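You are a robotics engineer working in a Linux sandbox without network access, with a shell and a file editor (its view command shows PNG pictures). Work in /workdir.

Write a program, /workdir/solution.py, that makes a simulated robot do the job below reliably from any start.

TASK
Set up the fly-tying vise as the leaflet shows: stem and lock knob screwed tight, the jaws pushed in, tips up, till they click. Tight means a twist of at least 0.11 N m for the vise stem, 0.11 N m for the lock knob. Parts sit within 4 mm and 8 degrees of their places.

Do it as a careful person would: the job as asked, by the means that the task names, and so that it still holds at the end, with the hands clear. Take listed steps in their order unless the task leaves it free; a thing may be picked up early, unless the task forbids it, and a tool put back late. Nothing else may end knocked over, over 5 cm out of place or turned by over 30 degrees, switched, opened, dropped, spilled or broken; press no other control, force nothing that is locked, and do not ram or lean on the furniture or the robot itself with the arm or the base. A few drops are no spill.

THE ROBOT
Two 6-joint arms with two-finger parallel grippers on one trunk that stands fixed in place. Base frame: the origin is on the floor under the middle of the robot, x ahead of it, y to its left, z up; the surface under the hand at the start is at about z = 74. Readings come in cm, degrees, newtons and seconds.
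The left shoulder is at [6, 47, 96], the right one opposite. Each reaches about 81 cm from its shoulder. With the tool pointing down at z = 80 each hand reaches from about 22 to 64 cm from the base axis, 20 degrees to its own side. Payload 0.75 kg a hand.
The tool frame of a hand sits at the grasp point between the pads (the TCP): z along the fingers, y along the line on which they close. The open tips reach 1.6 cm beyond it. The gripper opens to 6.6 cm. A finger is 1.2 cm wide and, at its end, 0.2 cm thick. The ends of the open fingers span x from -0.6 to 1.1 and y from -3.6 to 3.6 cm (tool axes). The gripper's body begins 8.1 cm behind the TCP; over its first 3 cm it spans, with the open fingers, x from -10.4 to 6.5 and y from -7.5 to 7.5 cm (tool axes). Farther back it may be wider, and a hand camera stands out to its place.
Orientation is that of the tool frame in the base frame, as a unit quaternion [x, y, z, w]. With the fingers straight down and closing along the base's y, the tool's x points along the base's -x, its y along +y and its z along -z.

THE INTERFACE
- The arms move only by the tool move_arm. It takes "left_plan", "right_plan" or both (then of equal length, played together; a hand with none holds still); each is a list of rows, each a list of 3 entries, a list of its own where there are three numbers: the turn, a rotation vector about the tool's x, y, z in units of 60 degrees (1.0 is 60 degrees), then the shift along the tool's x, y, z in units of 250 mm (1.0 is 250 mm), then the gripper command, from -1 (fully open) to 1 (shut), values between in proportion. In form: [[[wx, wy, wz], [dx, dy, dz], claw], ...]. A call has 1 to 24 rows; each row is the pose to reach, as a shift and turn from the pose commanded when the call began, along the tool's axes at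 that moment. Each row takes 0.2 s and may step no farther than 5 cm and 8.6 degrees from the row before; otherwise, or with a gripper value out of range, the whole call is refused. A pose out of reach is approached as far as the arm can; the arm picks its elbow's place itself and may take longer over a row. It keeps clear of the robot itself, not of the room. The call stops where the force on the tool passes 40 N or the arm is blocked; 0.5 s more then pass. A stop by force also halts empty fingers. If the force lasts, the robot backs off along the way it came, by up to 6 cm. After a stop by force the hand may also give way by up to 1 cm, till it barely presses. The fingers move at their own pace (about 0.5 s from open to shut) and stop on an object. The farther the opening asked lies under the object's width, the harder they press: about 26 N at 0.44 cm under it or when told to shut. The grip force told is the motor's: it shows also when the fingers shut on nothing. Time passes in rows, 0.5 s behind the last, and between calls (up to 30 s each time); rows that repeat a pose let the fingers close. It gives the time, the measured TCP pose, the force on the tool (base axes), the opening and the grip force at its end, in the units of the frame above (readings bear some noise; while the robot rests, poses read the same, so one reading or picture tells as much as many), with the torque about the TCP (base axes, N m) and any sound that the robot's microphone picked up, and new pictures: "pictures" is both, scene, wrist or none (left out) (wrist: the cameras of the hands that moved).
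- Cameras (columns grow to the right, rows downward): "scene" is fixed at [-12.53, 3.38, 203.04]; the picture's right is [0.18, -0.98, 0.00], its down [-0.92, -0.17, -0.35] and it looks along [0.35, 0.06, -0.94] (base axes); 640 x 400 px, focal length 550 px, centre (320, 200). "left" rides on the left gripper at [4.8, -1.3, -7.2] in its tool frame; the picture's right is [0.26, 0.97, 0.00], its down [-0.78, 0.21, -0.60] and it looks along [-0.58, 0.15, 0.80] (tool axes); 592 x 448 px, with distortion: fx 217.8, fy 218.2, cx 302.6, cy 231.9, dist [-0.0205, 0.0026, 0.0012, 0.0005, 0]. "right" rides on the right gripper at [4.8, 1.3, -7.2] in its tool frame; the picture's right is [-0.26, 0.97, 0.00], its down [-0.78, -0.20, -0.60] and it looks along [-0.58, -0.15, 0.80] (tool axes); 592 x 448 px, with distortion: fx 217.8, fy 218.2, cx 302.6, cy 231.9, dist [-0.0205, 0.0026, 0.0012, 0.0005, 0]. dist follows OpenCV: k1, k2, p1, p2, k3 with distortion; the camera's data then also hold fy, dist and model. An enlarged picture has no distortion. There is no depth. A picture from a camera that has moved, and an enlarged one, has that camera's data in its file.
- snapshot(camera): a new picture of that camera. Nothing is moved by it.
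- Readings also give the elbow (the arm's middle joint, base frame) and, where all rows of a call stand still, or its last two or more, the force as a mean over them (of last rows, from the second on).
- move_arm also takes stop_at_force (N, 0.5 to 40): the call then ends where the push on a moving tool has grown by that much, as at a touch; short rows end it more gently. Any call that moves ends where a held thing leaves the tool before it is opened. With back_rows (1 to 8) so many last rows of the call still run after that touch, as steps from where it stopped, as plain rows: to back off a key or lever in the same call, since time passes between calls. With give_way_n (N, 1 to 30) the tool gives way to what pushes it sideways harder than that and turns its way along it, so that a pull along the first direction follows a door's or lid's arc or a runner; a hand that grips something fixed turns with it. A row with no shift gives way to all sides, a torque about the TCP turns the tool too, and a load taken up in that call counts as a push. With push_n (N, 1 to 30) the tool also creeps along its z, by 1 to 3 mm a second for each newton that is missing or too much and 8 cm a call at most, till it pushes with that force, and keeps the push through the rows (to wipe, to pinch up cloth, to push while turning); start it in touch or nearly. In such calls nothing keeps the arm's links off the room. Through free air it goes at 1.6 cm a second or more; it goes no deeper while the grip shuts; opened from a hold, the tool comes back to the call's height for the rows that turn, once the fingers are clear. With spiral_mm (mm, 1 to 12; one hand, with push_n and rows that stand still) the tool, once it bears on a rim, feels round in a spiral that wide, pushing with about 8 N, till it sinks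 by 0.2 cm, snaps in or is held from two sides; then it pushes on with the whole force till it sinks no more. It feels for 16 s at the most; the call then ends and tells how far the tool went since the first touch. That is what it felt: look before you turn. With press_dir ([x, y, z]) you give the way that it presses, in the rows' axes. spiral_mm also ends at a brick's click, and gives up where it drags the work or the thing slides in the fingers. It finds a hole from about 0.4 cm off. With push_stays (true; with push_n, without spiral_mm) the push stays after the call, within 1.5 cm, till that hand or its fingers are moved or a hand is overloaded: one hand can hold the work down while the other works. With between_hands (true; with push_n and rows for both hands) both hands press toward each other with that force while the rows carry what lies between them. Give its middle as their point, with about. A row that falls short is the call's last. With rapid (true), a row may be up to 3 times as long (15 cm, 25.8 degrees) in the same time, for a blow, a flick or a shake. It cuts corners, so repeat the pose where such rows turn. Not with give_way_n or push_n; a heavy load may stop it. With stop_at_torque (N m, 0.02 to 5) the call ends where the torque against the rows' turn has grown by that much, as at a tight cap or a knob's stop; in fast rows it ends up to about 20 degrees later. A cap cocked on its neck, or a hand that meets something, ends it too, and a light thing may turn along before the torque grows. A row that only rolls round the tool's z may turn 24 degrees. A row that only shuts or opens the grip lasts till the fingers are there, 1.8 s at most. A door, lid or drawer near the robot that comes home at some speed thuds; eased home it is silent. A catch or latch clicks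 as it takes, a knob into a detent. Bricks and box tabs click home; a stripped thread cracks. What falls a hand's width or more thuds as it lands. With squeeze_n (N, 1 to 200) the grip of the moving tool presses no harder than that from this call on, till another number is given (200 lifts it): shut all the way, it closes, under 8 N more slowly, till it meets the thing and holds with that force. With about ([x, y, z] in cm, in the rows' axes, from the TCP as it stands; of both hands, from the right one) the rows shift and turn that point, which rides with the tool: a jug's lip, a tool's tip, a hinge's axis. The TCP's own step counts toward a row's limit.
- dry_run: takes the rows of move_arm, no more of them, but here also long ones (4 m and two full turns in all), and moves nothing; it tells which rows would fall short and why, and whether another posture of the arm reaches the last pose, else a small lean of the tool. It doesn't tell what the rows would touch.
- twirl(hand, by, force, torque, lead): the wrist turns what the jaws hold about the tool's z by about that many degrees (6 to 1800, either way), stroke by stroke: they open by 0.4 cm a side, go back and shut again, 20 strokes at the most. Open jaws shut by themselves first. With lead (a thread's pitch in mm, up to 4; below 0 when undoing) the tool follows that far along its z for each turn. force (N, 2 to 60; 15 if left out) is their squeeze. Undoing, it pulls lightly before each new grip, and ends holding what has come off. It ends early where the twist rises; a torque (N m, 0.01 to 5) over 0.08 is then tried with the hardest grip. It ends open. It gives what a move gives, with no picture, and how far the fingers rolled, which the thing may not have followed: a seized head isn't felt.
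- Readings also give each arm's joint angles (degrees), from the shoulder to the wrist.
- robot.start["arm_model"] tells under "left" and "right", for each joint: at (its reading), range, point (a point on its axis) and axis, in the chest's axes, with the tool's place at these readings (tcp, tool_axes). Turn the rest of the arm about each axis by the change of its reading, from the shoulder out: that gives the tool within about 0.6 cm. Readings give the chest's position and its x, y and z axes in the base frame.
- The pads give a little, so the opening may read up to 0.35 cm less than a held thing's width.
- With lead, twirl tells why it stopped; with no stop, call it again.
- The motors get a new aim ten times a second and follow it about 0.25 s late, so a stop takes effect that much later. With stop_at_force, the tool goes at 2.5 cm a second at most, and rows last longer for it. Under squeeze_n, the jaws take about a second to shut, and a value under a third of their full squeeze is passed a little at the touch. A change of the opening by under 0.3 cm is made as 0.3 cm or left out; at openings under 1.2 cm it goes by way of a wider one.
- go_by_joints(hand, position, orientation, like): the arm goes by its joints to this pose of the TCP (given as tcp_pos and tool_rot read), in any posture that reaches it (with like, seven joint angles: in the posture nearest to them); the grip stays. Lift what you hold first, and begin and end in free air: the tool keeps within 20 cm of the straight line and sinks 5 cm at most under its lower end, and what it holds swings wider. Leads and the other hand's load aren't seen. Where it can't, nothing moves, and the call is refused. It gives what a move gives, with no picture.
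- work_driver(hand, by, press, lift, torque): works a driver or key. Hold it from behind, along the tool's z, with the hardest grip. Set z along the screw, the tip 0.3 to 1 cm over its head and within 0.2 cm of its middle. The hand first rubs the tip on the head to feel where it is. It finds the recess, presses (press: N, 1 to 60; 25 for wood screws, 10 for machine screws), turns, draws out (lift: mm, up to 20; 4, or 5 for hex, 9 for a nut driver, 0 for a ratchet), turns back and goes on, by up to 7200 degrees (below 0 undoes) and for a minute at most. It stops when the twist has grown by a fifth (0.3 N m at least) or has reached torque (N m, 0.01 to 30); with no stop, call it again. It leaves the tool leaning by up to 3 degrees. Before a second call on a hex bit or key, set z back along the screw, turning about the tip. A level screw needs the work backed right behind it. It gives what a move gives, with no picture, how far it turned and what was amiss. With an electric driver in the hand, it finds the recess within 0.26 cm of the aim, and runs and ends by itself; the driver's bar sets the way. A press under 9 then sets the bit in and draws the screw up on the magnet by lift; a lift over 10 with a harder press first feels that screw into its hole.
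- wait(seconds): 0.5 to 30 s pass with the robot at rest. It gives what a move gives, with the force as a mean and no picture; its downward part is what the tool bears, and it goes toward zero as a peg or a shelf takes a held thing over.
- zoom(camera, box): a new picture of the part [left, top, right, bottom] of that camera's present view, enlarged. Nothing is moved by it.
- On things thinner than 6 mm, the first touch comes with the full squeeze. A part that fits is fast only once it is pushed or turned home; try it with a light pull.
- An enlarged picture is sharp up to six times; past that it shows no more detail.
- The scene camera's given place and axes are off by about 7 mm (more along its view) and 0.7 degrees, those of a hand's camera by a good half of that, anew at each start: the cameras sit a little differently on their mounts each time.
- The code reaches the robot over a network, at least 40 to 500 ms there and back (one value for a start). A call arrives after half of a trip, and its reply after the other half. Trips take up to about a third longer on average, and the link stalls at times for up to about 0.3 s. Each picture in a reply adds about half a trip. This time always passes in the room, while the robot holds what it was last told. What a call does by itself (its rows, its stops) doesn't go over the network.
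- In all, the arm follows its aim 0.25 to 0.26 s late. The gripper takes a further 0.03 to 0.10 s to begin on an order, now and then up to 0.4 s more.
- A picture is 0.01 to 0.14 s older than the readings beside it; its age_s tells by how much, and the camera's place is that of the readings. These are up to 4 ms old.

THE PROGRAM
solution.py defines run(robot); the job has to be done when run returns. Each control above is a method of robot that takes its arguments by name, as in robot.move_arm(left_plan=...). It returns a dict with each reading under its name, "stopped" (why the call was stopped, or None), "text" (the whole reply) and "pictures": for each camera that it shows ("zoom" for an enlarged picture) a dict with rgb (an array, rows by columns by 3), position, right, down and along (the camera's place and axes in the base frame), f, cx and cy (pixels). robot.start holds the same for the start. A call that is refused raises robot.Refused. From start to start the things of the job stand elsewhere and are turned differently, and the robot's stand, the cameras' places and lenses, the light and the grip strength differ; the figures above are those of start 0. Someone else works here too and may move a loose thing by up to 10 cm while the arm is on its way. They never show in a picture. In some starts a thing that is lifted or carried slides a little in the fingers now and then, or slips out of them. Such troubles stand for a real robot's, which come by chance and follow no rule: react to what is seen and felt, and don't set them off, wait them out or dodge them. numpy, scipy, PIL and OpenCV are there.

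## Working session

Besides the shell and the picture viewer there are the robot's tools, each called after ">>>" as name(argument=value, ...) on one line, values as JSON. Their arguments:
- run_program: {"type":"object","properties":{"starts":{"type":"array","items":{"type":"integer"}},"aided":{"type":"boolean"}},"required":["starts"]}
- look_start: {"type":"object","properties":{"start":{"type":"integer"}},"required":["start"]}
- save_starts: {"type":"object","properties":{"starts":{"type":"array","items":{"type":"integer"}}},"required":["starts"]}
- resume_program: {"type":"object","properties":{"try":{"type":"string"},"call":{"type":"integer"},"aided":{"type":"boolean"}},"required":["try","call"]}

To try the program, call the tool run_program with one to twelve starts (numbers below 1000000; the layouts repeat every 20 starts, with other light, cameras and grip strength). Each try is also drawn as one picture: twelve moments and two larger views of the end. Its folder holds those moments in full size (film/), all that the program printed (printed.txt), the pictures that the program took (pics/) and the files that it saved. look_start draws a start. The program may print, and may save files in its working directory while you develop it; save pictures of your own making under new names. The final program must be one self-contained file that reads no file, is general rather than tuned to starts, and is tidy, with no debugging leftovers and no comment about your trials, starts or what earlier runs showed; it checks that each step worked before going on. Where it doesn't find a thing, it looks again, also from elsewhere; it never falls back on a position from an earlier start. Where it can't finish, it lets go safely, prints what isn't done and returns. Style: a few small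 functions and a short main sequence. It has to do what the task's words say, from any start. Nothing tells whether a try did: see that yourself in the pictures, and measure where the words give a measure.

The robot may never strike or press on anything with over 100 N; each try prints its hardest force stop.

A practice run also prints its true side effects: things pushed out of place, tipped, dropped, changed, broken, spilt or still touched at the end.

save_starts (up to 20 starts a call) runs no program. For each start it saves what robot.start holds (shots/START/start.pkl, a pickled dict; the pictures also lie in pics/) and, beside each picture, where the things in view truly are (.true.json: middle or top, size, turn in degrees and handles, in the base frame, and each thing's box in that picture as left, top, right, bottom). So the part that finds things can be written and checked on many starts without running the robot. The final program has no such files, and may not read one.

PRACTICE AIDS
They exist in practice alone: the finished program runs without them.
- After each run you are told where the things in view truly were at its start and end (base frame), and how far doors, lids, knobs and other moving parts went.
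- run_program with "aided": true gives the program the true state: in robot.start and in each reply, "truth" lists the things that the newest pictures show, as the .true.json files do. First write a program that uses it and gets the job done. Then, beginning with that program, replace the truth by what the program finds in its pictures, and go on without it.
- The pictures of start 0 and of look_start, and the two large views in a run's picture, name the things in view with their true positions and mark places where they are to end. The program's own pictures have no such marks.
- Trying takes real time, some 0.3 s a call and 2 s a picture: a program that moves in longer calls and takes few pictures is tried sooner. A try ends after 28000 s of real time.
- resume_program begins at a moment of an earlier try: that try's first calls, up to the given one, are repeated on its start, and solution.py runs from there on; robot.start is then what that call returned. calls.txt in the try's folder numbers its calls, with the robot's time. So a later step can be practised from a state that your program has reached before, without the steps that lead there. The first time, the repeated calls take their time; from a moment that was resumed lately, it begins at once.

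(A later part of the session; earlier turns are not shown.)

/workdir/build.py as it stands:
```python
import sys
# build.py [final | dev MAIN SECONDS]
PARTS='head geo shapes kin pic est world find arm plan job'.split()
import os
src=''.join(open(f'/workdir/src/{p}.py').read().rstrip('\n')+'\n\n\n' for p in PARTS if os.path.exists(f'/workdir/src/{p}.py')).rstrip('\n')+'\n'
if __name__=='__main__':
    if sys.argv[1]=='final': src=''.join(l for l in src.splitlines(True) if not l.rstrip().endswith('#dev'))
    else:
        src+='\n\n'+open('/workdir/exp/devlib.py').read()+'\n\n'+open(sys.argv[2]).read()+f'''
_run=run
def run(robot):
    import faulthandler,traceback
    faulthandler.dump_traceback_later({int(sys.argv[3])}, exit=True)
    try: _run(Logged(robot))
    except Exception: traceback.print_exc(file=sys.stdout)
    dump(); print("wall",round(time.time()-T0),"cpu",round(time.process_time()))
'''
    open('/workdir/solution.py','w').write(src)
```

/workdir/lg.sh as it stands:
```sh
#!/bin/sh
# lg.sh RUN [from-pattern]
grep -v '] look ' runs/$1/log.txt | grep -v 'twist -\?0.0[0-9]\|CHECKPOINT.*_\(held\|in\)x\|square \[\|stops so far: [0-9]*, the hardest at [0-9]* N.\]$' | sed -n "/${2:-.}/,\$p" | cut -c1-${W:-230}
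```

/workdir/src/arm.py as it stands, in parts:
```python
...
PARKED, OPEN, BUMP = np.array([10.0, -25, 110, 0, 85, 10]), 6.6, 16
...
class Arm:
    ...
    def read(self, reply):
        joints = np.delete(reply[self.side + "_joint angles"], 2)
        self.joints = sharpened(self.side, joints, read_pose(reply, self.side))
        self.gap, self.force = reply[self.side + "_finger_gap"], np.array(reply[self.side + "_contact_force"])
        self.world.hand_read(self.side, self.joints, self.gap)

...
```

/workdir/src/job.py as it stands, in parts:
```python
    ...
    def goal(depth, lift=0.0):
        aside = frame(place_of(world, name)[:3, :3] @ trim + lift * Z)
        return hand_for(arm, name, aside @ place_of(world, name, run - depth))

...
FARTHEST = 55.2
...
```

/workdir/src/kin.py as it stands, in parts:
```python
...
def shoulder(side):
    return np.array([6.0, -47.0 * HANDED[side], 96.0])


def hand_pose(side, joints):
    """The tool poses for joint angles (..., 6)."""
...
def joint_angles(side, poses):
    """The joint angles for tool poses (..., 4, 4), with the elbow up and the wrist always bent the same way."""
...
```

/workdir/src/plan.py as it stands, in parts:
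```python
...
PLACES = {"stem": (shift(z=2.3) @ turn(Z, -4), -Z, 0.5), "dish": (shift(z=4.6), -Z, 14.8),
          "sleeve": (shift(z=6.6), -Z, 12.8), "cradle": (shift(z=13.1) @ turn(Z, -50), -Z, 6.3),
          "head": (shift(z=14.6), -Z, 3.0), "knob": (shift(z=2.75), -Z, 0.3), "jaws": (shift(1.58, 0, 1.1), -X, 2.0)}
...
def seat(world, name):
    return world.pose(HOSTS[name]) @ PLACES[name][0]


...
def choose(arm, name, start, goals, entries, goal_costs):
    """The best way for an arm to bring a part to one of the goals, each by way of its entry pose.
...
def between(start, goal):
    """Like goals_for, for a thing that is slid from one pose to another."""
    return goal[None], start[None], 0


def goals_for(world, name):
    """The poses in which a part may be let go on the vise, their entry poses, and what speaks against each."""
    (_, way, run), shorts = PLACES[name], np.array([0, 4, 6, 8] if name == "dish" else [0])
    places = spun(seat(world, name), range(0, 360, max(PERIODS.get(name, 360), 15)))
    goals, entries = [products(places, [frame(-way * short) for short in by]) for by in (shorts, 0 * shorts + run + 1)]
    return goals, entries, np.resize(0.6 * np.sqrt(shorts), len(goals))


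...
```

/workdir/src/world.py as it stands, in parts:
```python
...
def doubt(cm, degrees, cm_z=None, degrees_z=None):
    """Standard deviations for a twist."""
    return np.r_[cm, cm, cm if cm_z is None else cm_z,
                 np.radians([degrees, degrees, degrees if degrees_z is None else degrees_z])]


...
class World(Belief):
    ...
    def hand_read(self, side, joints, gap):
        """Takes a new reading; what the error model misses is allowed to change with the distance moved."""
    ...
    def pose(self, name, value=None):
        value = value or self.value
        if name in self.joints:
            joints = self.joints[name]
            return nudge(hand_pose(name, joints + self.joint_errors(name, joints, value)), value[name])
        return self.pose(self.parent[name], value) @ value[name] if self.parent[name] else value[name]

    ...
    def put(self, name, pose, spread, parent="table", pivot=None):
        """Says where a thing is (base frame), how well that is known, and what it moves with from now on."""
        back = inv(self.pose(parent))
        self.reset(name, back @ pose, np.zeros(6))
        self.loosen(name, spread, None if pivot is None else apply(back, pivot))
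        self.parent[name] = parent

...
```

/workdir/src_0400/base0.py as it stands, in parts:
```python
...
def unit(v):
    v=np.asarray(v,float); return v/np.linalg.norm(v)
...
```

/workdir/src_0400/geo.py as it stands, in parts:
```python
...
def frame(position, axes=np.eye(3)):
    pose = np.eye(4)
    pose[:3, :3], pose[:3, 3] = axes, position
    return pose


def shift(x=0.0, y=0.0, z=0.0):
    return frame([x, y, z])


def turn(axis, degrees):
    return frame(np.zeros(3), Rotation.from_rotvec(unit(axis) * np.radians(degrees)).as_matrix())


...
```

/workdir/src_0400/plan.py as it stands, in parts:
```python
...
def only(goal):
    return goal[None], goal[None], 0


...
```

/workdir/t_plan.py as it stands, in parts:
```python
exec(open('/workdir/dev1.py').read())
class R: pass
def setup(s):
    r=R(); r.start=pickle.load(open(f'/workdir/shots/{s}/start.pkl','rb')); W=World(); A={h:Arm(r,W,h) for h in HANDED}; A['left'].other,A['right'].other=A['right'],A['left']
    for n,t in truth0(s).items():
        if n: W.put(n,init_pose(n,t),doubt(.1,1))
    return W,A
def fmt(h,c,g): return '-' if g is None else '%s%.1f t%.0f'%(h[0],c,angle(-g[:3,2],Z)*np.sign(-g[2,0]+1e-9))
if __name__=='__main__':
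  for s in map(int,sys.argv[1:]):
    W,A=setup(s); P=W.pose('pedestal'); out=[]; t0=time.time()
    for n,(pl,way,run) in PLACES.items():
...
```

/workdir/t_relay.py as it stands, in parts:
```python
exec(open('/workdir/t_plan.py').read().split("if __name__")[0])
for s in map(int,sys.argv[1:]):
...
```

```bash
cd /workdir && sed -i 's/^class R: pass/class R: pass\nonly=lambda g: between(g,g)/' t_plan.py && cat > t_jaws.py <<'E'
exec(open('/workdir/t_plan.py').read().split("if __name__")[0])
def at(arm,pose,gap):
    arm.joints=joint_angles(arm.side,pose); arm.gap=gap; arm.world.hand_read(arm.side,arm.joints,gap)
for s in map(int,sys.argv[1:]):
    W,A=setup(s); P=W.pose('pedestal'); out=[]; t0=time.time()
    o=(P[:3,3]-shoulder('left'))*[1,1,0]
    if norm(o)>FARTHEST: W.put('pedestal',frame(unit(o)*(FARTHEST-.7)-o)@P,doubt(.1,1)); P=W.pose('pedestal')
    j0=W.pose('jaws')
    for n,(pl,way,run) in PLACES.items():
        if n=='stem': W.put(n,P@shift(z=1.8),doubt(.1,1),'pedestal')
        elif n=='knob': W.put(n,P@shift(z=18.55),doubt(.1,1),'pedestal')
        elif n!='jaws': W.put(n,seat(W,n),doubt(.1,1),'pedestal')
    for a in A.values(): at(a,hand_pose(a.side,PARKED),6.6)
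    p,h=A['left'],A['right']; goal=seat(W,'jaws')
    c,g,_=choose(p,'jaws',W.pose('jaws'),*goals_for(W,'jaws'))
    at(p,goal@g,1.52); W.put('jaws',goal,doubt(.1,1),'left'); res=fmt('left',c,g)
    for n in 'sleeve','cradle':
        c2,g2,_=choose(h,n,W.pose(n),*only(W.pose(n))); res+=' %s %s'%(n[:2],fmt('right',c2,g2))+(' z%.1f'%g2[2,3] if g2 is not None else '')
    W.put('jaws',goal,doubt(.1,1),'pedestal'); at(p,hand_pose('left',PARKED),6.6)
    for n,yaws in (('cradle',(-25,-6,6,20)),('dish',(-10,10))):
        res+=' | '+n
        for y in yaws:
            W.put(n,seat(W,n)@turn(Z,y),doubt(.1,1),'pedestal')
            b=min([(*choose(a,n,W.pose(n),*between(W.pose(n),seat(W,n))),a.side) for a in A.values()],key=lambda x:x[0]); res+=' '+fmt(b[3],b[0],b[1])
        W.put(n,seat(W,n),doubt(.1,1),'pedestal')
    print(s,res,'%.0fs'%(time.time()-t0),flush=True)
E
export OMP_NUM_THREADS=1 OPENBLAS_NUM_THREADS=1; timeout 500 python3 t_jaws.py $(seq 0 19) > /tmp/jaws2.txt 2>&1 & timeout 500 python3 t_plan.py $(seq 0 19) > /tmp/plan2.txt 2>&1; wait; cat /tmp/jaws2.txt /tmp/plan2.txt; echo; cat /tmp/plan_new.txt
```

```text
0 l0.9 t0 sl r2.5 t75 z5.9 cr r3.2 t-90 z0.8 | cradle l5.2 t90 r3.2 t-90 r3.5 t90 l3.9 t-90 | dish - - 5s
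1 l0.8 t12 sl r0.9 t58 z5.7 cr r1.5 t75 z1.4 | cradle l1.1 t75 l1.1 t75 l1.1 t75 r1.9 t90 | dish r2.0 t66 r1.8 t75 8s
2 l1.3 t-12 sl r0.8 t75 z5.7 cr r1.9 t90 z1.2 | cradle l1.0 t-90 l1.0 t-90 l1.0 t-90 l1.2 t-90 | dish l1.2 t58 l1.2 t58 10s
3 l0.8 t-12 sl r4.3 t90 z5.7 cr r4.7 t-90 z0.8 | cradle l2.7 t-90 l1.5 t-90 l1.6 t-90 l1.9 t-90 | dish l1.2 t-58 l0.9 t-58 6s
4 l1.1 t-12 sl r0.8 t75 z5.7 cr r1.8 t90 z1.2 | cradle l1.0 t-90 l0.9 t-90 l1.0 t-90 l1.2 t-90 | dish l1.3 t58 l1.3 t58 10s
5 l0.8 t12 sl r2.1 t75 z5.8 cr r2.7 t75 z1.5 | cradle l4.3 t90 r2.9 t90 r2.8 t-90 l3.4 t90 | dish l6.5 t-50 l5.4 t-50 5s
6 l0.8 t12 sl r0.9 t66 z5.7 cr r1.5 t75 z1.4 | cradle r1.6 t75 r1.4 t75 r1.6 t90 r1.9 t-90 | dish r4.1 t50 l5.3 t-50 7s
7 l0.8 t12 sl r2.7 t75 z5.9 cr r3.2 t75 z1.5 | cradle r6.7 t-75 l2.8 t90 r3.1 t75 l4.3 t90 | dish - - 6s
8 l0.9 t-12 sl r0.7 t66 z4.2 cr r1.7 t75 z1.5 | cradle l1.7 t75 l1.3 t-90 l1.4 t75 l1.7 t90 | dish l1.9 t50 l1.9 t50 12s
9 l0.8 t12 sl r3.6 t58 z6.1 cr r3.5 t75 z1.4 | cradle l1.3 t75 l1.2 t90 l1.2 t90 l1.6 t75 | dish l3.3 t50 l4.9 t50 6s
10 l0.8 t12 sl r3.0 t75 z5.9 cr r3.3 t75 z1.5 | cradle - l3.1 t90 r3.3 t75 l4.1 t90 | dish - - 5s
11 l1.0 t0 sl r1.5 t75 z5.8 cr r2.7 t90 z1.2 | cradle l3.3 t-90 r2.6 t-90 l1.6 t90 l3.4 t-90 | dish l3.0 t-58 l1.7 t-58 8s
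12 l0.9 t12 sl r1.3 t75 z5.8 cr r2.2 t90 z1.2 | cradle l1.0 t-90 l0.9 t-90 l1.0 t-90 l1.2 t-90 | dish l1.5 t66 l1.3 t66 8s
13 l0.8 t12 sl r3.9 t75 z4.5 cr r4.8 t90 z1.2 | cradle l2.0 t75 l1.7 t-75 l1.2 t-75 l1.2 t-75 | dish l0.7 t-58 l1.0 t-58 7s
14 l1.0 t-12 sl r1.3 t75 z5.7 cr r2.3 t90 z1.2 | cradle l1.2 t-75 l1.2 t-90 l1.2 t-75 l1.3 t-75 | dish l1.0 t58 l1.1 t58 8s
15 l1.2 t-12 sl r0.9 t58 z5.7 cr r1.2 t75 z1.3 | cradle r1.8 t-75 r1.4 t75 r1.3 t75 r1.7 t-75 | dish r2.7 t58 r4.1 t50 8s
16 l0.8 t-12 sl r2.3 t75 z5.8 cr r3.3 t-90 z0.8 | cradle l4.5 t90 r3.4 t-90 l3.1 t90 l3.1 t-90 | dish l4.4 t-50 l3.8 t-50 5s
17 l0.8 t12 sl r1.3 t66 z5.7 cr r2.8 t75 z1.4 | cradle l1.1 t-90 l1.8 t-90 l2.6 t-75 l4.5 t-90 | dish l5.1 t50 l5.9 t-50 7s
18 l1.4 t-12 sl r0.6 t75 z5.7 cr r2.0 t90 z1.2 | cradle l1.1 t-90 l1.1 t-90 l1.2 t-90 l1.4 t-90 | dish l1.1 t58 l1.1 t58 11s
19 l0.7 t12 sl r1.3 t66 z5.7 cr r1.6 t75 z1.4 | cradle l1.1 t75 l1.1 t75 r1.6 t75 l1.9 t75 | dish r2.1 t66 r2.4 t66 7s
0 rL 50 rR 74 aL -136 aR 128 stem l0.9 t34/r1.9 t58 | dish l2.0 t-42 +0/-/again l0.9 t50/again - | sleeve l2.0 t-75/r7.7 t90 | cradle l0.6 t12/- | head l0.9 t12/- | knob -/- | jaws l0.9 t-12/- 6s
1 rL 50 rR 66 aL 129 aR 23 stem l1.8 t50/r0.8 t34 | dish l1.6 t-42 +0/-/again l0.9 t50/again r1.4 t58 | sleeve l0.4 t24/r0.7 t42 | cradle l0.9 t0/- | head l1.2 t24/r1.3 t50 | knob l1.6 t42/r1.7 t42 | jaws l0.8 t12/- 9s
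2 rL 54 rR 62 aL 41 aR -67 stem l3.7 t75/r0.6 t34 | dish l2.1 t-42 +0/-/again l0.6 t58/again r1.4 t50 | sleeve -/r1.5 t50 | cradle l0.9 t-12/- | head -/r1.9 t50 | knob l2.1 t42/r1.4 t24 | jaws l1.3 t-12/- 9s
3 rL 50 rR 74 aL -72 aR -169 stem l1.7 t50/r1.7 t50 | dish l1.5 t-50 +0/-/again l0.5 t50/again r3.3 t50 | sleeve l1.6 t90/r1.8 t75 | cradle l0.5 t0/- | head l1.5 t24/- | knob l2.4 t42/r2.0 t50 | jaws l0.8 t-12/- 8s
4 rL 52 rR 61 aL 40 aR -73 stem -/r0.6 t34 | dish l2.3 t-12 +6/-/again l0.6 t58/again r1.4 t50 | sleeve l5.8 t90/r1.6 t75 | cradle l0.9 t-12/- | head -/r2.0 t50 | knob -/r1.3 t24 | jaws l1.1 t-12/- 7s
5 rL 56 rR 73 aL -142 aR 125 stem l2.2 t66/r1.7 t50 | dish l1.8 t-42 +0/-/again l1.0 t50/again - | sleeve l0.8 t34/r1.6 t58 | cradle l1.0 t-12/- | head l1.3 t34/- | knob -/r3.3 t-50 | jaws l0.8 t12/- 5s
6 rL 52 rR 67 aL -148 aR 108 stem l3.2 t66/r0.8 t42 | dish l1.7 t-42 +0/-/again l1.0 t50/again r4.1 t50 | sleeve l0.7 t34/r0.7 t42 | cradle l0.9 t-12/- | head l1.5 t34/- | knob -/r1.4 t-50 | jaws l0.8 t12/- 7s
7 rL 48 rR 75 aL -153 aR 110 stem l1.1 t42/r2.0 t58 | dish l3.3 t50 +0/-/again l1.0 t50/again - | sleeve l0.6 t24/r1.7 t58 | cradle l0.8 t-12/- | head l0.9 t12/- | knob l1.9 t50/r1.5 t90 | jaws l0.8 t12/- 5s
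8 rL 52 rR 59 aL 88 aR -28 stem l4.7 t75/r0.6 t34 | dish l2.0 t-42 +0/-/again l1.0 t50/again r0.9 t58 | sleeve l1.2 t34/r0.4 t24 | cradle l0.8 t-12/- | head l2.4 t24/r1.2 t24 | knob l1.5 t24/r1.3 t24 | jaws l0.9 t-12/- 8s
9 rL 59 rR 76 aL 142 aR 54 stem l1.8 t66/r2.7 t58 | dish l1.7 t50 +0/-/again l1.1 t50/again - | sleeve l0.6 t24/r2.3 t66 | cradle l1.3 t-12/- | head l1.3 t24/- | knob l2.5 t42/r2.5 t58 | jaws l0.8 t12/- 4s
10 rL 59 rR 76 aL -157 aR 115 stem l2.3 t66/r2.2 t66 | dish l1.8 t-42 +0/-/again l1.2 t50/again - | sleeve l1.0 t34/r2.0 t66 | cradle l1.2 t24/- | head l1.4 t34/- | knob l2.4 t42/r2.3 t58 | jaws l0.8 t12/- 5s
11 rL 55 rR 68 aL -100 aR 161 stem -/r1.0 t42 | dish l2.0 t-42 +0/-/again l1.1 t50/again r2.0 t50 | sleeve l1.5 t50/r0.9 t50 | cradle l0.9 t12/- | head l2.1 t34/- | knob -/r1.5 t42 | jaws l1.0 t0/- 7s
12 rL 47 rR 69 aL 38 aR -69 stem l1.2 t50/r1.0 t42 | dish l1.7 t-42 +0/-/again l0.6 t50/again r2.4 t66 | sleeve l0.5 t24/r1.0 t42 | cradle l0.7 t0/- | head l1.3 t-12/- | knob -/r1.1 t90 | jaws l0.9 t12/- 6s
13 rL 40 rR 72 aL -35 aR -146 stem l1.9 t50/r1.4 t50 | dish l2.7 t-12 +6/-/again l0.8 t50/again r2.6 t50 | sleeve l0.3 t24/r1.1 t50 | cradle l0.8 t-12/- | head l1.6 t24/- | knob l2.4 t42/r1.8 t-50 | jaws l0.8 t12/- 7s
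14 rL 53 rR 69 aL 70 aR -29 stem l2.3 t66/r1.1 t50 | dish l2.9 t24 +4/-/again l0.6 t50/again r1.7 t58 | sleeve l0.6 t34/r1.1 t58 | cradle l0.4 t-12/- | head l2.2 t24/r1.4 t50 | knob l2.6 t42/r1.6 t42 | jaws l1.0 t-12/- 4s
15 rL 55 rR 67 aL -165 aR 94 stem l2.6 t58/r0.8 t34 | dish l2.0 t-42 +0/-/again l1.3 t50/again r2.7 t58 | sleeve l1.0 t34/r0.7 t42 | cradle l1.1 t-12/- | head l1.5 t34/- | knob -/r1.0 t90 | jaws l0.8 t12/- 5s
16 rL 55 rR 74 aL -122 aR 145 stem l2.5 t58/r1.7 t58 | dish l1.6 t50 +0/-/again l1.0 t50/again r6.3 t58 | sleeve l1.7 t66/r1.3 t58 | cradle l1.0 t12/- | head l1.4 t34/- | knob -/- | jaws l0.8 t-12/- 5s
17 rL 41 rR 68 aL 52 aR -65 stem l0.9 t34/r1.0 t42 | dish l1.9 t-42 +0/-/again l4.1 t50/again r3.0 t50 | sleeve l0.4 t24/r1.1 t50 | cradle l0.8 t-12/- | head l0.9 t0/- | knob l1.8 t34/r1.5 t42 | jaws l0.8 t0/- 9s
18 rL 56 rR 58 aL 57 aR -54 stem -/r0.5 t34 | dish l1.9 t-42 +0/-/again l0.7 t50/again r0.7 t50 | sleeve -/r0.4 t24 | cradle l0.8 t12/r3.6 t42 | head -/r1.1 t34 | knob -/r1.1 t-12 | jaws l1.6 t-24/- 8s
19 rL 49 rR 69 aL 135 aR 31 stem l1.4 t50/r1.1 t50 | dish l1.7 t-42 +0/-/again l0.9 t50/again r1.7 t58 | sleeve l0.3 t24/r0.9 t42 | cradle l1.0 t-12/- | head l1.2 t12/r1.8 t50 | knob l1.7 t24/r1.6 t42 | jaws l0.7 t12/- 9s

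0 rL 50 rR 74 aL -136 aR 128 stem l1.2 t34/r2.3 t58 | dish l2.1 t-42 +0/-/again l1.0 t50/again - | sleeve l2.4 t-75/r7.7 t90 | cradle l0.7 t12/- | head l1.0 t12/- | knob -/- | jaws l1.1 t-12/- 6s
1 rL 50 rR 66 aL 129 aR 23 stem l2.1 t50/r1.2 t34 | dish l1.7 t-42 +0/-/again l1.0 t50/again r1.5 t58 | sleeve l0.8 t34/r1.1 t34 | cradle l0.9 t-12/- | head l1.3 t24/r1.4 t50 | knob l1.7 t42/r1.8 t42 | jaws l1.0 t0/- 8s
2 rL 54 rR 62 aL 41 aR -67 stem l4.0 t75/r1.0 t34 | dish l2.1 t-42 +0/-/again l0.7 t58/again r1.5 t50 | sleeve -/r1.7 t75 | cradle l1.0 t-12/- | head -/r2.0 t50 | knob l2.2 t42/r1.5 t34 | jaws l1.5 t-12/- 8s
3 rL 50 rR 74 aL -72 aR -169 stem l2.1 t50/r2.0 t50 | dish l1.6 t-50 +0/-/again l0.6 t50/again r3.4 t50 | sleeve l1.8 t90/r2.2 t75 | cradle l0.6 t0/- | head l1.6 t24/- | knob l2.4 t42/r2.1 t50 | jaws l1.1 t-12/- 7s
4 rL 52 rR 61 aL 40 aR -73 stem -/r1.0 t34 | dish l2.4 t-12 +6/-/again l0.7 t58/again r1.5 t50 | sleeve l5.9 t90/r1.9 t75 | cradle l1.0 t-12/- | head -/r2.1 t50 | knob -/r1.4 t24 | jaws l1.3 t-12/- 6s
5 rL 56 rR 73 aL -142 aR 125 stem l2.5 t66/r2.0 t50 | dish l1.9 t-42 +0/-/again l1.1 t50/again - | sleeve l1.2 t34/r2.0 t58 | cradle l1.1 t-12/- | head l1.4 t34/- | knob -/r3.5 t-50 | jaws l1.1 t12/- 4s
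6 rL 52 rR 67 aL -148 aR 108 stem l3.4 t66/r1.2 t42 | dish l1.8 t-42 +0/-/again l1.1 t50/again r4.2 t50 | sleeve l1.1 t34/r1.1 t42 | cradle l1.0 t-12/- | head l1.6 t34/- | knob -/r1.5 t-50 | jaws l1.0 t0/- 7s
7 rL 48 rR 75 aL -153 aR 110 stem l1.4 t34/r2.4 t58 | dish l3.4 t50 +0/-/again l1.1 t50/again - | sleeve l0.9 t42/r2.1 t58 | cradle l0.8 t-12/- | head l1.0 t12/- | knob l1.9 t50/r1.4 t90 | jaws l1.0 t12/- 5s
8 rL 52 rR 59 aL 88 aR -28 stem l5.2 t75/r0.9 t34 | dish l2.1 t-42 +0/-/again l1.1 t50/again r1.0 t58 | sleeve l1.6 t34/r0.8 t34 | cradle l0.9 t-12/- | head l2.1 t24/r1.3 t24 | knob l1.6 t24/r1.4 t24 | jaws l1.1 t-12/- 7s
9 rL 59 rR 76 aL 142 aR 54 stem l2.1 t66/r3.1 t58 | dish l1.8 t50 +0/-/again l1.2 t50/again - | sleeve l1.0 t34/r2.7 t66 | cradle l1.4 t-12/- | head l1.4 t24/- | knob l2.5 t42/r2.6 t58 | jaws l1.1 t12/- 4s
10 rL 59 rR 76 aL -157 aR 115 stem l2.5 t66/r2.5 t66 | dish l1.9 t-42 +0/-/again l1.3 t50/again - | sleeve l1.4 t34/r2.4 t66 | cradle l1.3 t24/- | head l1.5 t34/- | knob l2.4 t42/r2.4 t58 | jaws l1.1 t12/- 4s
11 rL 55 rR 68 aL -100 aR 161 stem -/r1.3 t42 | dish l2.1 t-42 +0/-/again l1.2 t50/again r2.0 t50 | sleeve l1.9 t42/r1.3 t42 | cradle l1.0 t12/- | head l2.0 t42/- | knob -/r1.6 t-50 | jaws l1.2 t0/- 7s
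12 rL 47 rR 69 aL 38 aR -69 stem l1.5 t50/r1.4 t42 | dish l1.8 t-42 +0/-/again l0.7 t50/again r2.4 t66 | sleeve l0.9 t34/r1.4 t42 | cradle l0.8 t0/- | head l1.4 t-12/- | knob -/r1.1 t90 | jaws l1.1 t12/- 5s
13 rL 40 rR 72 aL -35 aR -146 stem l2.2 t50/r1.7 t50 | dish l2.8 t-12 +6/-/again l0.9 t50/again r2.7 t50 | sleeve l0.7 t34/r1.5 t50 | cradle l0.9 t-12/- | head l1.7 t24/- | knob l2.4 t50/r1.8 t-50 | jaws l1.0 t12/- 7s
14 rL 53 rR 69 aL 70 aR -29 stem l2.6 t66/r1.5 t50 | dish l3.0 t24 +4/-/again l0.7 t50/again r1.8 t58 | sleeve l1.0 t34/r1.5 t42 | cradle l0.5 t-12/- | head l2.3 t24/r1.5 t50 | knob l2.6 t42/r1.7 t42 | jaws l1.2 t-12/- 3s
15 rL 55 rR 67 aL -165 aR 94 stem l2.9 t75/r1.2 t34 | dish l2.1 t-42 +0/-/again l1.4 t50/again r2.8 t58 | sleeve l1.4 t34/r1.1 t42 | cradle l1.2 t-12/- | head l1.6 t24/- | knob -/r1.0 t90 | jaws l1.1 t12/- 5s
16 rL 55 rR 74 aL -122 aR 145 stem l2.8 t58/r2.1 t58 | dish l1.7 t50 +0/-/again l1.1 t50/again r6.4 t58 | sleeve l2.0 t66/r1.8 t58 | cradle l1.1 t12/- | head l1.5 t34/- | knob -/- | jaws l1.1 t12/- 4s
17 rL 41 rR 68 aL 52 aR -65 stem l1.3 t34/r1.4 t42 | dish l2.0 t-42 +0/-/again l4.1 t50/again r3.1 t50 | sleeve l0.7 t34/r1.5 t42 | cradle l0.9 t-12/- | head l1.1 t0/- | knob l1.9 t34/r1.6 t-50 | jaws l1.0 t-12/- 8s
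18 rL 56 rR 58 aL 57 aR -54 stem -/r0.9 t34 | dish l2.0 t-42 +0/-/again l0.8 t50/again r0.8 t50 | sleeve -/r0.8 t34 | cradle l0.9 t12/r3.7 t42 | head -/r1.2 t50 | knob -/r1.3 t24 | jaws l1.8 t-24/- 7s
19 rL 49 rR 69 aL 135 aR 31 stem l1.7 t50/r1.5 t50 | dish l1.8 t-42 +0/-/again l1.0 t50/again r1.7 t58 | sleeve l0.7 t34/r1.3 t42 | cradle l1.1 t-12/- | head l1.3 t12/r1.9 t50 | knob l1.8 t24/r1.7 t42 | jaws l1.0 t0/- 8s
```

```bash
cd /workdir && tail -n 3 runs/037*/printed.txt | cut -c1-200; python3 build.py dev exp/none.py 2400
```

```text
==> runs/037_start13/printed.txt <==
TROUBLE not found: knob
Stopped: not found: knob. Not done: knob, jaws.
wall 987 cpu 148

==> runs/037_start18/printed.txt <==
Stopped: there is no free way for the right arm. Not done: setting the dish and the cradle straight.
wall 1061 cpu 124

==> runs/037_start7/printed.txt <==
TROUBLE there is no free way for the left arm
Stopped: there is no free way for the left arm. Not done: setting the dish and the cradle straight.
wall 1541 cpu 174

==> runs/037_start9/printed.txt <==
TROUBLE not found: knob
Stopped: not found: knob. Not done: knob, jaws.
wall 1152 cpu 176
```

>>> run_program(starts=[1,2,3,5], aided=true)

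```text
start 1: the program ran to its end; ended at 699 s after 433 calls; force stops 0; side effects: none; picture: runs/038_start1/film.png
truly, at the start (base frame, cm): vise pedestal middle [40.5, 14.0, 75.4], turned -98.0 degrees; clippings dish middle [37.4, 36.7, 75.8], turned 117.0 degrees; spacer sleeve middle [34.5, 0.9, 77.2], turned -72.0 degrees; bobbin cradle middle [52.6, 26.3, 76.1], turned 100.0 degrees; rotary head middle [37.0, -6.9, 75.9], turned 77.0 degrees; vise stem middle [44.5, -14.8, 83.8], turned -88.0 degrees; lock knob middle [45.1, -1.4, 75.5], turned -99.0 degrees; vise jaws middle [44.2, 41.6, 77.2], turned 77.0 degrees; vise stem board middle [40.3, -9.9, 75.0], turned -88.0 degrees; vise jaws board middle [38.1, 41.6, 74.9], turned -84.0 degrees; leaflet middle [66.6, 13.6, 87.3], turned -90.0 degrees
truly, at the end (base frame, cm): vise pedestal middle [40.2, 13.9, 75.4], turned -100.0 degrees; clippings dish middle [40.2, 13.6, 79.6], turned -101.0 degrees; spacer sleeve middle [39.5, 9.9, 83.9], turned 176.0 degrees; bobbin cradle middle [44.8, 13.0, 89.3], turned -150.0 degrees; rotary head middle [40.8, 9.3, 91.4], turned 86.0 degrees; vise stem middle [39.5, 9.9, 84.6], turned -13.0 degrees; lock knob middle [39.5, 10.0, 93.3], turned 154.0 degrees; vise jaws middle [41.0, 16.0, 92.0], turned 161.0 degrees; vise jaws board middle [38.1, 41.6, 74.9], turned -84.0 degrees
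TROUBLE the left arm was stopped: stopped in row 10 (left hand): the held thing left the tool; the commanded pose is now the measured one
wall 836 cpu 129

start 2: the program ran to its end; ended at 873 s after 431 calls; force stops 0; side effects: none; picture: runs/038_start2/film.png
truly, at the start (base frame, cm): vise pedestal middle [43.8, 4.7, 75.4], turned 170.0 degrees; clippings dish middle [36.0, 31.4, 75.8], turned -68.0 degrees; spacer sleeve middle [50.4, -8.6, 75.3], turned -78.0 degrees; bobbin cradle middle [31.1, 27.6, 77.2], turned -68.0 degrees; rotary head middle [36.4, -12.3, 75.9], turned 82.0 degrees; vise stem middle [44.8, -19.2, 83.8], turned -81.0 degrees; lock knob middle [42.1, -10.3, 75.5], turned -179.0 degrees; vise jaws middle [42.7, 31.6, 77.2], turned 103.0 degrees; vise stem board middle [40.1, -14.9, 75.0], turned -81.0 degrees; vise jaws board middle [36.9, 29.9, 74.9], turned -68.0 degrees; leaflet middle [67.1, 5.9, 87.3], turned -95.0 degrees
truly, at the end (base frame, cm): vise pedestal middle [43.5, 4.6, 75.4], turned 171.0 degrees; clippings dish middle [43.3, 4.6, 79.6], turned 170.0 degrees; spacer sleeve middle [39.6, 5.2, 83.9], turned -160.0 degrees; bobbin cradle middle [42.7, 0.0, 89.3], turned 120.0 degrees; rotary head middle [39.1, 3.9, 91.4], turned -16.0 degrees; vise stem middle [39.6, 5.2, 84.6], turned -95.0 degrees; lock knob middle [39.6, 5.2, 93.3], turned 112.0 degrees; vise jaws middle [45.8, 4.7, 92.0], turned -90.0 degrees; vise jaws board middle [36.9, 29.9, 74.9], turned -68.0 degrees
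wall 977 cpu 129

start 3: the program ran to its end; ended at 525 s after 229 calls; force stops 0; side effects: none; picture: runs/038_start3/film.png
truly, at the start (base frame, cm): vise pedestal middle [43.1, 12.0, 75.4], turned 69.0 degrees; clippings dish middle [38.7, 38.4, 75.8], turned -82.0 degrees; spacer sleeve middle [42.5, 1.3, 75.7], turned 6.0 degrees; bobbin cradle middle [46.1, 26.3, 76.5], turned 179.0 degrees; rotary head middle [35.2, -7.8, 75.9], turned 79.0 degrees; vise stem middle [42.4, -15.8, 83.8], turned -89.0 degrees; lock knob middle [33.5, -17.0, 75.5], turned -89.0 degrees; vise jaws middle [45.2, 36.9, 77.2], turned 74.0 degrees; vise stem board middle [38.4, -10.9, 75.0], turned -89.0 degrees; vise jaws board middle [39.2, 36.7, 74.9], turned -82.0 degrees; leaflet middle [66.8, 18.8, 87.3], turned -94.0 degrees
truly, at the end (base frame, cm): vise pedestal middle [43.2, 12.0, 75.4], turned 68.0 degrees; clippings dish middle [43.3, 12.3, 79.6], turned 68.0 degrees; spacer sleeve middle [44.7, 15.7, 83.9], turned -168.0 degrees; bobbin cradle middle [46.1, 23.4, 75.1], turned -169.0 degrees; rotary head middle [35.2, -7.8, 75.9], turned 89.0 degrees; vise stem middle [44.7, 15.8, 84.6], turned -107.0 degrees; lock knob middle [33.4, -17.0, 75.5], turned -90.0 degrees; vise jaws middle [45.2, 36.9, 77.2], turned 79.0 degrees; vise jaws board middle [39.2, 36.7, 74.9], turned -82.0 degrees
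TROUBLE the cradle is not where it was
TROUBLE there is no way to take the cradle
TROUBLE there is no way to take the cradle
TROUBLE there is no way to take the cradle
TROUBLE there is no way to take the cradle
TROUBLE there is no way to take the cradle
Stopped: there is no way to take the cradle. Not done: cradle, head, knob, jaws.
wall 590 cpu 152

start 5: the program ran to its end; ended at 1214 s after 642 calls; force stops 0; side effects: none; picture: runs/038_start5/film.png
truly, at the start (base frame, cm): vise pedestal middle [45.2, 12.2, 75.4], turned -1.0 degrees; clippings dish middle [44.3, 41.1, 75.8], turned -80.0 degrees; spacer sleeve middle [51.3, -1.2, 78.0], turned -99.0 degrees; bobbin cradle middle [38.7, 38.4, 77.2], turned -80.0 degrees; rotary head middle [40.9, -6.3, 75.9], turned 71.0 degrees; vise stem middle [48.0, -14.5, 83.8], turned -90.0 degrees; lock knob middle [41.1, -19.5, 74.9], turned 84.0 degrees; vise jaws middle [50.9, 39.9, 77.2], turned 91.0 degrees; vise stem board middle [44.0, -9.5, 75.0], turned -90.0 degrees; vise jaws board middle [44.8, 39.4, 74.9], turned -80.0 degrees; leaflet middle [68.1, 4.5, 87.3], turned -92.0 degrees
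truly, at the end (base frame, cm): vise pedestal middle [45.2, 15.2, 75.4], turned 19.0 degrees; clippings dish middle [45.5, 15.1, 79.6], turned 21.0 degrees; spacer sleeve middle [49.0, 16.5, 83.9], turned -147.0 degrees; bobbin cradle middle [43.4, 18.8, 89.3], turned -22.0 degrees; rotary head middle [48.8, 17.9, 91.4], turned -173.0 degrees; vise stem middle [49.0, 16.5, 84.6], turned 25.0 degrees; lock knob middle [49.0, 16.5, 93.7], turned -112.0 degrees; vise jaws middle [50.9, 39.9, 77.2], turned 82.0 degrees; vise jaws board middle [44.8, 39.4, 74.9], turned -80.0 degrees
TROUBLE the head is not where it was
TROUBLE the right arm was stopped: stopped in row 4 (right hand): the held thing left the tool; the commanded pose is now the measured one
TROUBLE not found: knob
TROUBLE not found: knob
TROUBLE not found: knob
TROUBLE the grip on the knob has slipped
TROUBLE the grip on the knob has slipped
Stopped: the grip on the knob has slipped. Not done: knob, jaws.
wall 1150 cpu 153
```

```bash
cd /workdir; sed -n '/laid sleeve/,$p' runs/038_start3/log.txt | grep -v 'CHECKPOINT' | cut -c1-250 | head -50; grep 'discover cradle' runs/038_start3/log.txt | head -3 | cut -c1-250
```

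```text
[170 316s] laid sleeve [ 0.02 -0.01 -0.02 -0.02 -0.26  0.4 ]  TRUE ped (43.2 12.0 75.4; 68.0) sleeve [0.01 0.   9.9 ] yaw -56 tilt 0
[170 316s] plan cradle left 0.78 [0.01 0.01 1.92] tilt 12
[175 332s] look left cradle cradle 0.99 0.95 0.95 |jaws board 0.04 |jaws 0.46 moved [ 0.03  0.08 -0.01 -0.14 -0.05  0.14]
[175 332s] TROUBLE the cradle is not where it was
[186 348s] discover cradle [0.62, 0.49, 0.0, -0.07, -0.29, -0.33, -0.34, -0.24, -0.25, -0.37] ('table', array([40.69, 24.74, 75.16, 89.56,  8.2 ,  9.08])) {'cradle': ([46.1, 23.4, 75.1], -169.0, 90)}
[186 348s] TROUBLE there is no way to take the cradle
[196 386s] discover cradle [0.68, 0.4, -0.06, -0.1, 0.1, -0.03, -0.29, -0.29, -0.36, -0.37] ('table', array([40.56, 24.56, 75.21, 90.37,  8.81,  8.9 ])) {'cradle': ([46.1, 23.4, 75.1], -169.0, 90)}
[196 386s] TROUBLE there is no way to take the cradle
[206 423s] discover cradle [0.76, 0.44, -0.04, -0.11, 0.0, -0.03, -0.31, -0.38, -0.31, -0.39] ('table', array([40.62, 24.56, 75.18, 88.89,  8.55,  8.77])) {'cradle': ([46.1, 23.4, 75.1], -169.0, 90)}
[206 423s] TROUBLE there is no way to take the cradle
[216 460s] discover cradle [0.6, 0.36, -0.04, -0.15, 0.16, -0.07, -0.3, -0.31, -0.31, -0.4] ('table', array([40.6 , 24.55, 75.17, 91.06,  8.5 ,  9.02])) {'cradle': ([46.1, 23.4, 75.1], -169.0, 90)}
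[216 460s] TROUBLE there is no way to take the cradle
[226 497s] discover cradle [0.78, 0.22, 0.36, -0.07, -0.11, -0.04, -0.27, -0.33, -0.3, -0.31] ('table', array([40.69, 24.58, 75.29, 90.69,  8.54,  8.77])) {'cradle': ([46.1, 23.4, 75.1], -169.0, 90)}
[226 497s] TROUBLE there is no way to take the cradle
[229 525s] END  TRUE ped (43.2 12.0 75.4; 68.0) stem [-0.09 -0.03 10.6 ] yaw 5 tilt 0 dish [ 3.68 -0.02  5.6 ] yaw -180 tilt 0 sleeve [0.01 0.   9.9 ] yaw -56 tilt 0 cradle [-7.66 -1.58  1.1 ] yaw -57 tilt 90 head [25.36 -0.    1.9 ] yaw -159 tilt 90
[18 21s] discover cradle [0.68, -0.28, -0.07, -0.0, -0.5, -0.03] ('table', array([40.98, 27.04, 74.8 ,  0.72,  7.09, -0.54])) {'cradle': ([46.1, 26.3, 76.5], 179.0, 8)}
[186 348s] discover cradle [0.62, 0.49, 0.0, -0.07, -0.29, -0.33, -0.34, -0.24, -0.25, -0.37] ('table', array([40.69, 24.74, 75.16, 89.56,  8.2 ,  9.08])) {'cradle': ([46.1, 23.4, 75.1], -169.0, 90)}
[196 386s] discover cradle [0.68, 0.4, -0.06, -0.1, 0.1, -0.03, -0.29, -0.29, -0.36, -0.37] ('table', array([40.56, 24.56, 75.21, 90.37,  8.81,  8.9 ])) {'cradle': ([46.1, 23.4, 75.1], -169.0, 90)}
```

```bash
cd /workdir && W=260 ./lg.sh 038_start5 | grep -v 'CHECKPOINT\|guide \|press ' | sed -n '/laid cradle/,$p' | head -120
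```

```text
[245 493s] laid cradle [-0.    0.01 -0.09 -0.37  2.58 -0.7 ]  TRUE ped (44.5 13.0 75.4; 2.0) cradle [ 3.84 -4.7  15.3 ] yaw 130 tilt 2
[245 493s] plan head left 1.58 [ 0.78 -0.    2.17] tilt 34
[250 509s] TROUBLE the head is not where it was
[259 526s] discover head [0.7, 0.04, 0.09, 0.11, 0.07, -0.09, -0.23, -0.24, -0.21, -0.17] ('table', array([ 41.41, -12.82,  74.69,  -0.55,  -2.01,  87.98])) {'head': ([41.9, -13.5, 75.9], 83.0, 90)}
[259 526s] plan head left 2.72 [1.31 0.   1.69] tilt -50
[267 548s] grip head 2.36 [-0.59  0.05  1.95]
[280 576s] peck head [ 0.21 -0.06  1.89 -0.57 -0.76  0.85] sunk 1.11 trim [0. 0. 0.] [0.3, 0.0, 2.0]  TRUE ped (44.5 13.0 75.4; 2.0) head [-0.06 -1.56 19.4 ] yaw 113 tilt 90
[286 585s] lay head [-0.03  0.01 -0.07  0.4   1.23  0.37] [-3.6, 3.0, 0.8]  TRUE ped (44.5 13.0 75.4; 2.0) head [-0.25 -1.35 17.4 ] yaw 11 tilt 91
[290 591s] laid head [-0.04  0.05 -0.07  1.25  1.22  0.52]  TRUE ped (44.5 13.0 75.4; 2.0) head [-0.25 -1.35 17.4 ] yaw 1 tilt 91
[290 591s] plan knob right 3.69 [0.   0.82 1.43] tilt -50
[298 613s] grip knob 2.26 [-0.59  0.11  1.6 ]
[312 641s] peck knob [-0.43  0.53  0.41  0.71 -2.75  0.03] sunk -1.00 trim [0. 0. 0.] [0.5, -1.7, 6.9]  TRUE ped (44.5 13.0 75.4; 2.0) knob [-0.   -0.06 19.9 ] yaw 53 tilt 0
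[323 663s] peck knob [-0.04  0.05  0.24 -0.64 -0.51 -0.22] sunk 0.06 trim [ 0.15 -0.19  0.  ] [8.9, 5.7, -2.7]  TRUE ped (44.7 13.4 75.5; 6.0) knob [ 0.28 -0.01 20.  ] yaw 47 tilt 1
[326 669s] peck knob [-0.04  0.07  0.31  0.21 -0.39  0.5 ] sunk -0.01 trim [ 0.15 -0.19  0.  ] [-1.1, -7.5, -1.3]  TRUE ped (44.7 13.4 75.4; 6.0) knob [-0.02  0.02 19.9 ] yaw 47 tilt 0
[334 684s] peck knob [-0.02  0.07  0.29  0.41 -0.71  0.34] sunk 0.01 trim [ 0.17 -0.21  0.  ] [7.0, 6.2, -7.9]  TRUE ped (44.9 14.0 75.7; 10.0) knob [ 0.74 -0.04 20.3 ] yaw 43 tilt 2
[337 690s] peck knob [-0.02  0.04  0.25  0.05 -0.76  0.25] sunk 0.05 trim [ 0.17 -0.21  0.  ] [2.8, -0.8, -4.4]  TRUE ped (44.9 14.0 75.5; 10.0) knob [ 0.43 -0.08 20.1 ] yaw 42 tilt 1
[341 700s]    stop at {'left': [-1.2, 17.7, 0.0, 107.8, 73.7, 76.0, -118.2], 'right': [56.9, 62.1, 0.0, 13.1, 3.8, 50.7, 158.4]} {'left': [0.0, 0.0, -0.2], 'right': [-0.4, -2.0, -0.2]}
[341 700s]    ! move_arm stopped in row 4 (right hand): the held thing left the tool; the commanded pose is now the measured one ['stopped in row 4 (right hand): the held thing left the tool; the commanded pose is now the measured one']
[341 700s] TROUBLE the right arm was stopped: stopped in row 4 (right hand): the held thing left the tool; the commanded pose is now the measured one
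[351 720s] discover knob [-0.22, -0.2, -0.02, -0.23, -0.15, -0.21, 0.07] ('pedestal', array([  49.56,   14.74,   93.02,    0.17,   -1.39, -160.02])) {'knob': ([49.0, 16.0, 93.9], -127.0, 0)}
[371 753s] discover knob [-0.14, -0.08, -0.07, -0.25, -0.11, -0.05, 0.11] ('pedestal', array([  49.29,   13.7 ,   93.35,    0.38,   -3.77, -159.76])) {'knob': ([49.0, 16.0, 93.9], -127.0, 0)}
[391 788s] discover knob [-0.12, -0.01, -0.65, -0.17, -0.25, -0.14, -0.13] ('table', array([  55.53,   11.43,   75.33,  100.85,   41.77, -100.85])) {'knob': ([49.0, 16.0, 93.9], -127.0, 0)}
[411 822s] discover knob [-1.2, -1.25, -1.17, -0.78, -0.12, -0.49, -0.09] ('pedestal', array([  49.22,   13.63,   93.12,    4.57,   -1.11, -157.93])) {'knob': ([49.0, 16.0, 93.9], -127.0, 0)}
[411 822s] TROUBLE not found: knob
[433 858s] discover knob [-0.16, -0.14, -0.1, -0.08, -0.23, -0.78, -0.04] ('pedestal', array([  49.22,   13.63,   93.12,    4.57,   -1.11, -157.93])) {'knob': ([49.0, 16.0, 93.9], -127.0, 0)}
[453 893s] discover knob [-0.24, -0.24, -0.17, -0.22, -0.2, -0.22, 0.08] ('pedestal', array([  49.28,   13.72,   93.33,    1.4 ,   -3.49, -158.04])) {'knob': ([49.0, 16.0, 93.9], -127.0, 0)}
[473 928s] discover knob [-1.23, -1.24, -0.11, -0.05, -0.03, -1.17, -0.13] ('table', array([  53.75,    8.96,   75.33,  119.28,   15.7 , -119.28])) {'knob': ([49.0, 16.0, 93.9], -127.0, 0)}
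[473 928s] TROUBLE not found: knob
[495 963s] discover knob [-0.72, -0.11, -0.17, -0.17, -0.25, -0.12, 0.09] ('pedestal', array([  49.25,   13.67,   93.37,    1.54,   -3.88, -158.44])) {'knob': ([49.0, 16.0, 93.9], -127.0, 0)}
[515 998s] discover knob [-0.01, -0.03, -0.14, -0.11, -0.24, -0.23, -0.01] ('table', array([ 54.22,  10.71,  75.33, -35.18,  84.93,  35.18])) {'knob': ([49.0, 16.0, 93.9], -127.0, 0)}
[535 1031s] discover knob [-1.2, -0.62, -0.14, -1.15, -0.81, -0.56, -0.02] ('pedestal', array([  49.29,   13.68,   93.37,    2.51,   -4.17, -158.5 ])) {'knob': ([49.0, 16.0, 93.9], -127.0, 0)}
[535 1031s] TROUBLE not found: knob
[557 1066s] discover knob [-0.02, -0.13, -0.18, -0.09, -0.05, -0.07, 0.09] ('pedestal', array([  49.31,   13.64,   93.36,    1.98,   -4.31, -159.14])) {'knob': ([49.0, 16.0, 93.9], -127.0, 0)}
[577 1100s] discover knob [-0.03, -0.01, -0.16, -0.11, -0.21, -0.22, 0.13] ('pedestal', array([  49.26,   13.69,   93.34,    2.36,   -3.99, -159.  ])) {'knob': ([49.0, 16.0, 93.9], -127.0, 0)}
[590 1128s] straddle [ 0.12  0.05  0.17 -0.21  0.   -0.07] [ 0.11  0.01 -0.01  3.12 -0.52  0.07]  TRUE ped (45.1 14.9 75.4; 17.0) knob [-0.05  0.09 19.9 ] yaw 36 tilt 0
[596 1135s] TROUBLE the grip on the knob has slipped
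[604 1146s] discover knob [0.37] ('pedestal', array([  49.63,   15.85,   93.24,    1.68,    0.28, -160.27])) {'knob': ([49.0, 16.1, 93.8], -157.0, 0)}
[615 1166s] straddle [-0.07  0.06 -0.08 -0.22  0.14  0.1 ] [-0.04  0.01  0.02 -0.54 -0.44  0.16]  TRUE ped (45.1 15.0 75.4; 17.0) knob [-0.05  0.09 19.8 ] yaw 6 tilt 0
[636 1204s] TROUBLE the grip on the knob has slipped
[642 1213s] END  TRUE ped (45.2 15.2 75.4; 19.0) stem [-0.02  0.01 10.6 ] yaw -174 tilt 0 dish [3.75 0.19 5.6 ] yaw -178 tilt 0 sleeve [-0.02  0.01  9.9 ] yaw 14 tilt 0 cradle [ 4.53 -3.99 15.3 ] yaw 139 tilt 2 head [-0.28 -1.38 17.4 ] yaw -12 tilt 91 knob [-0
```

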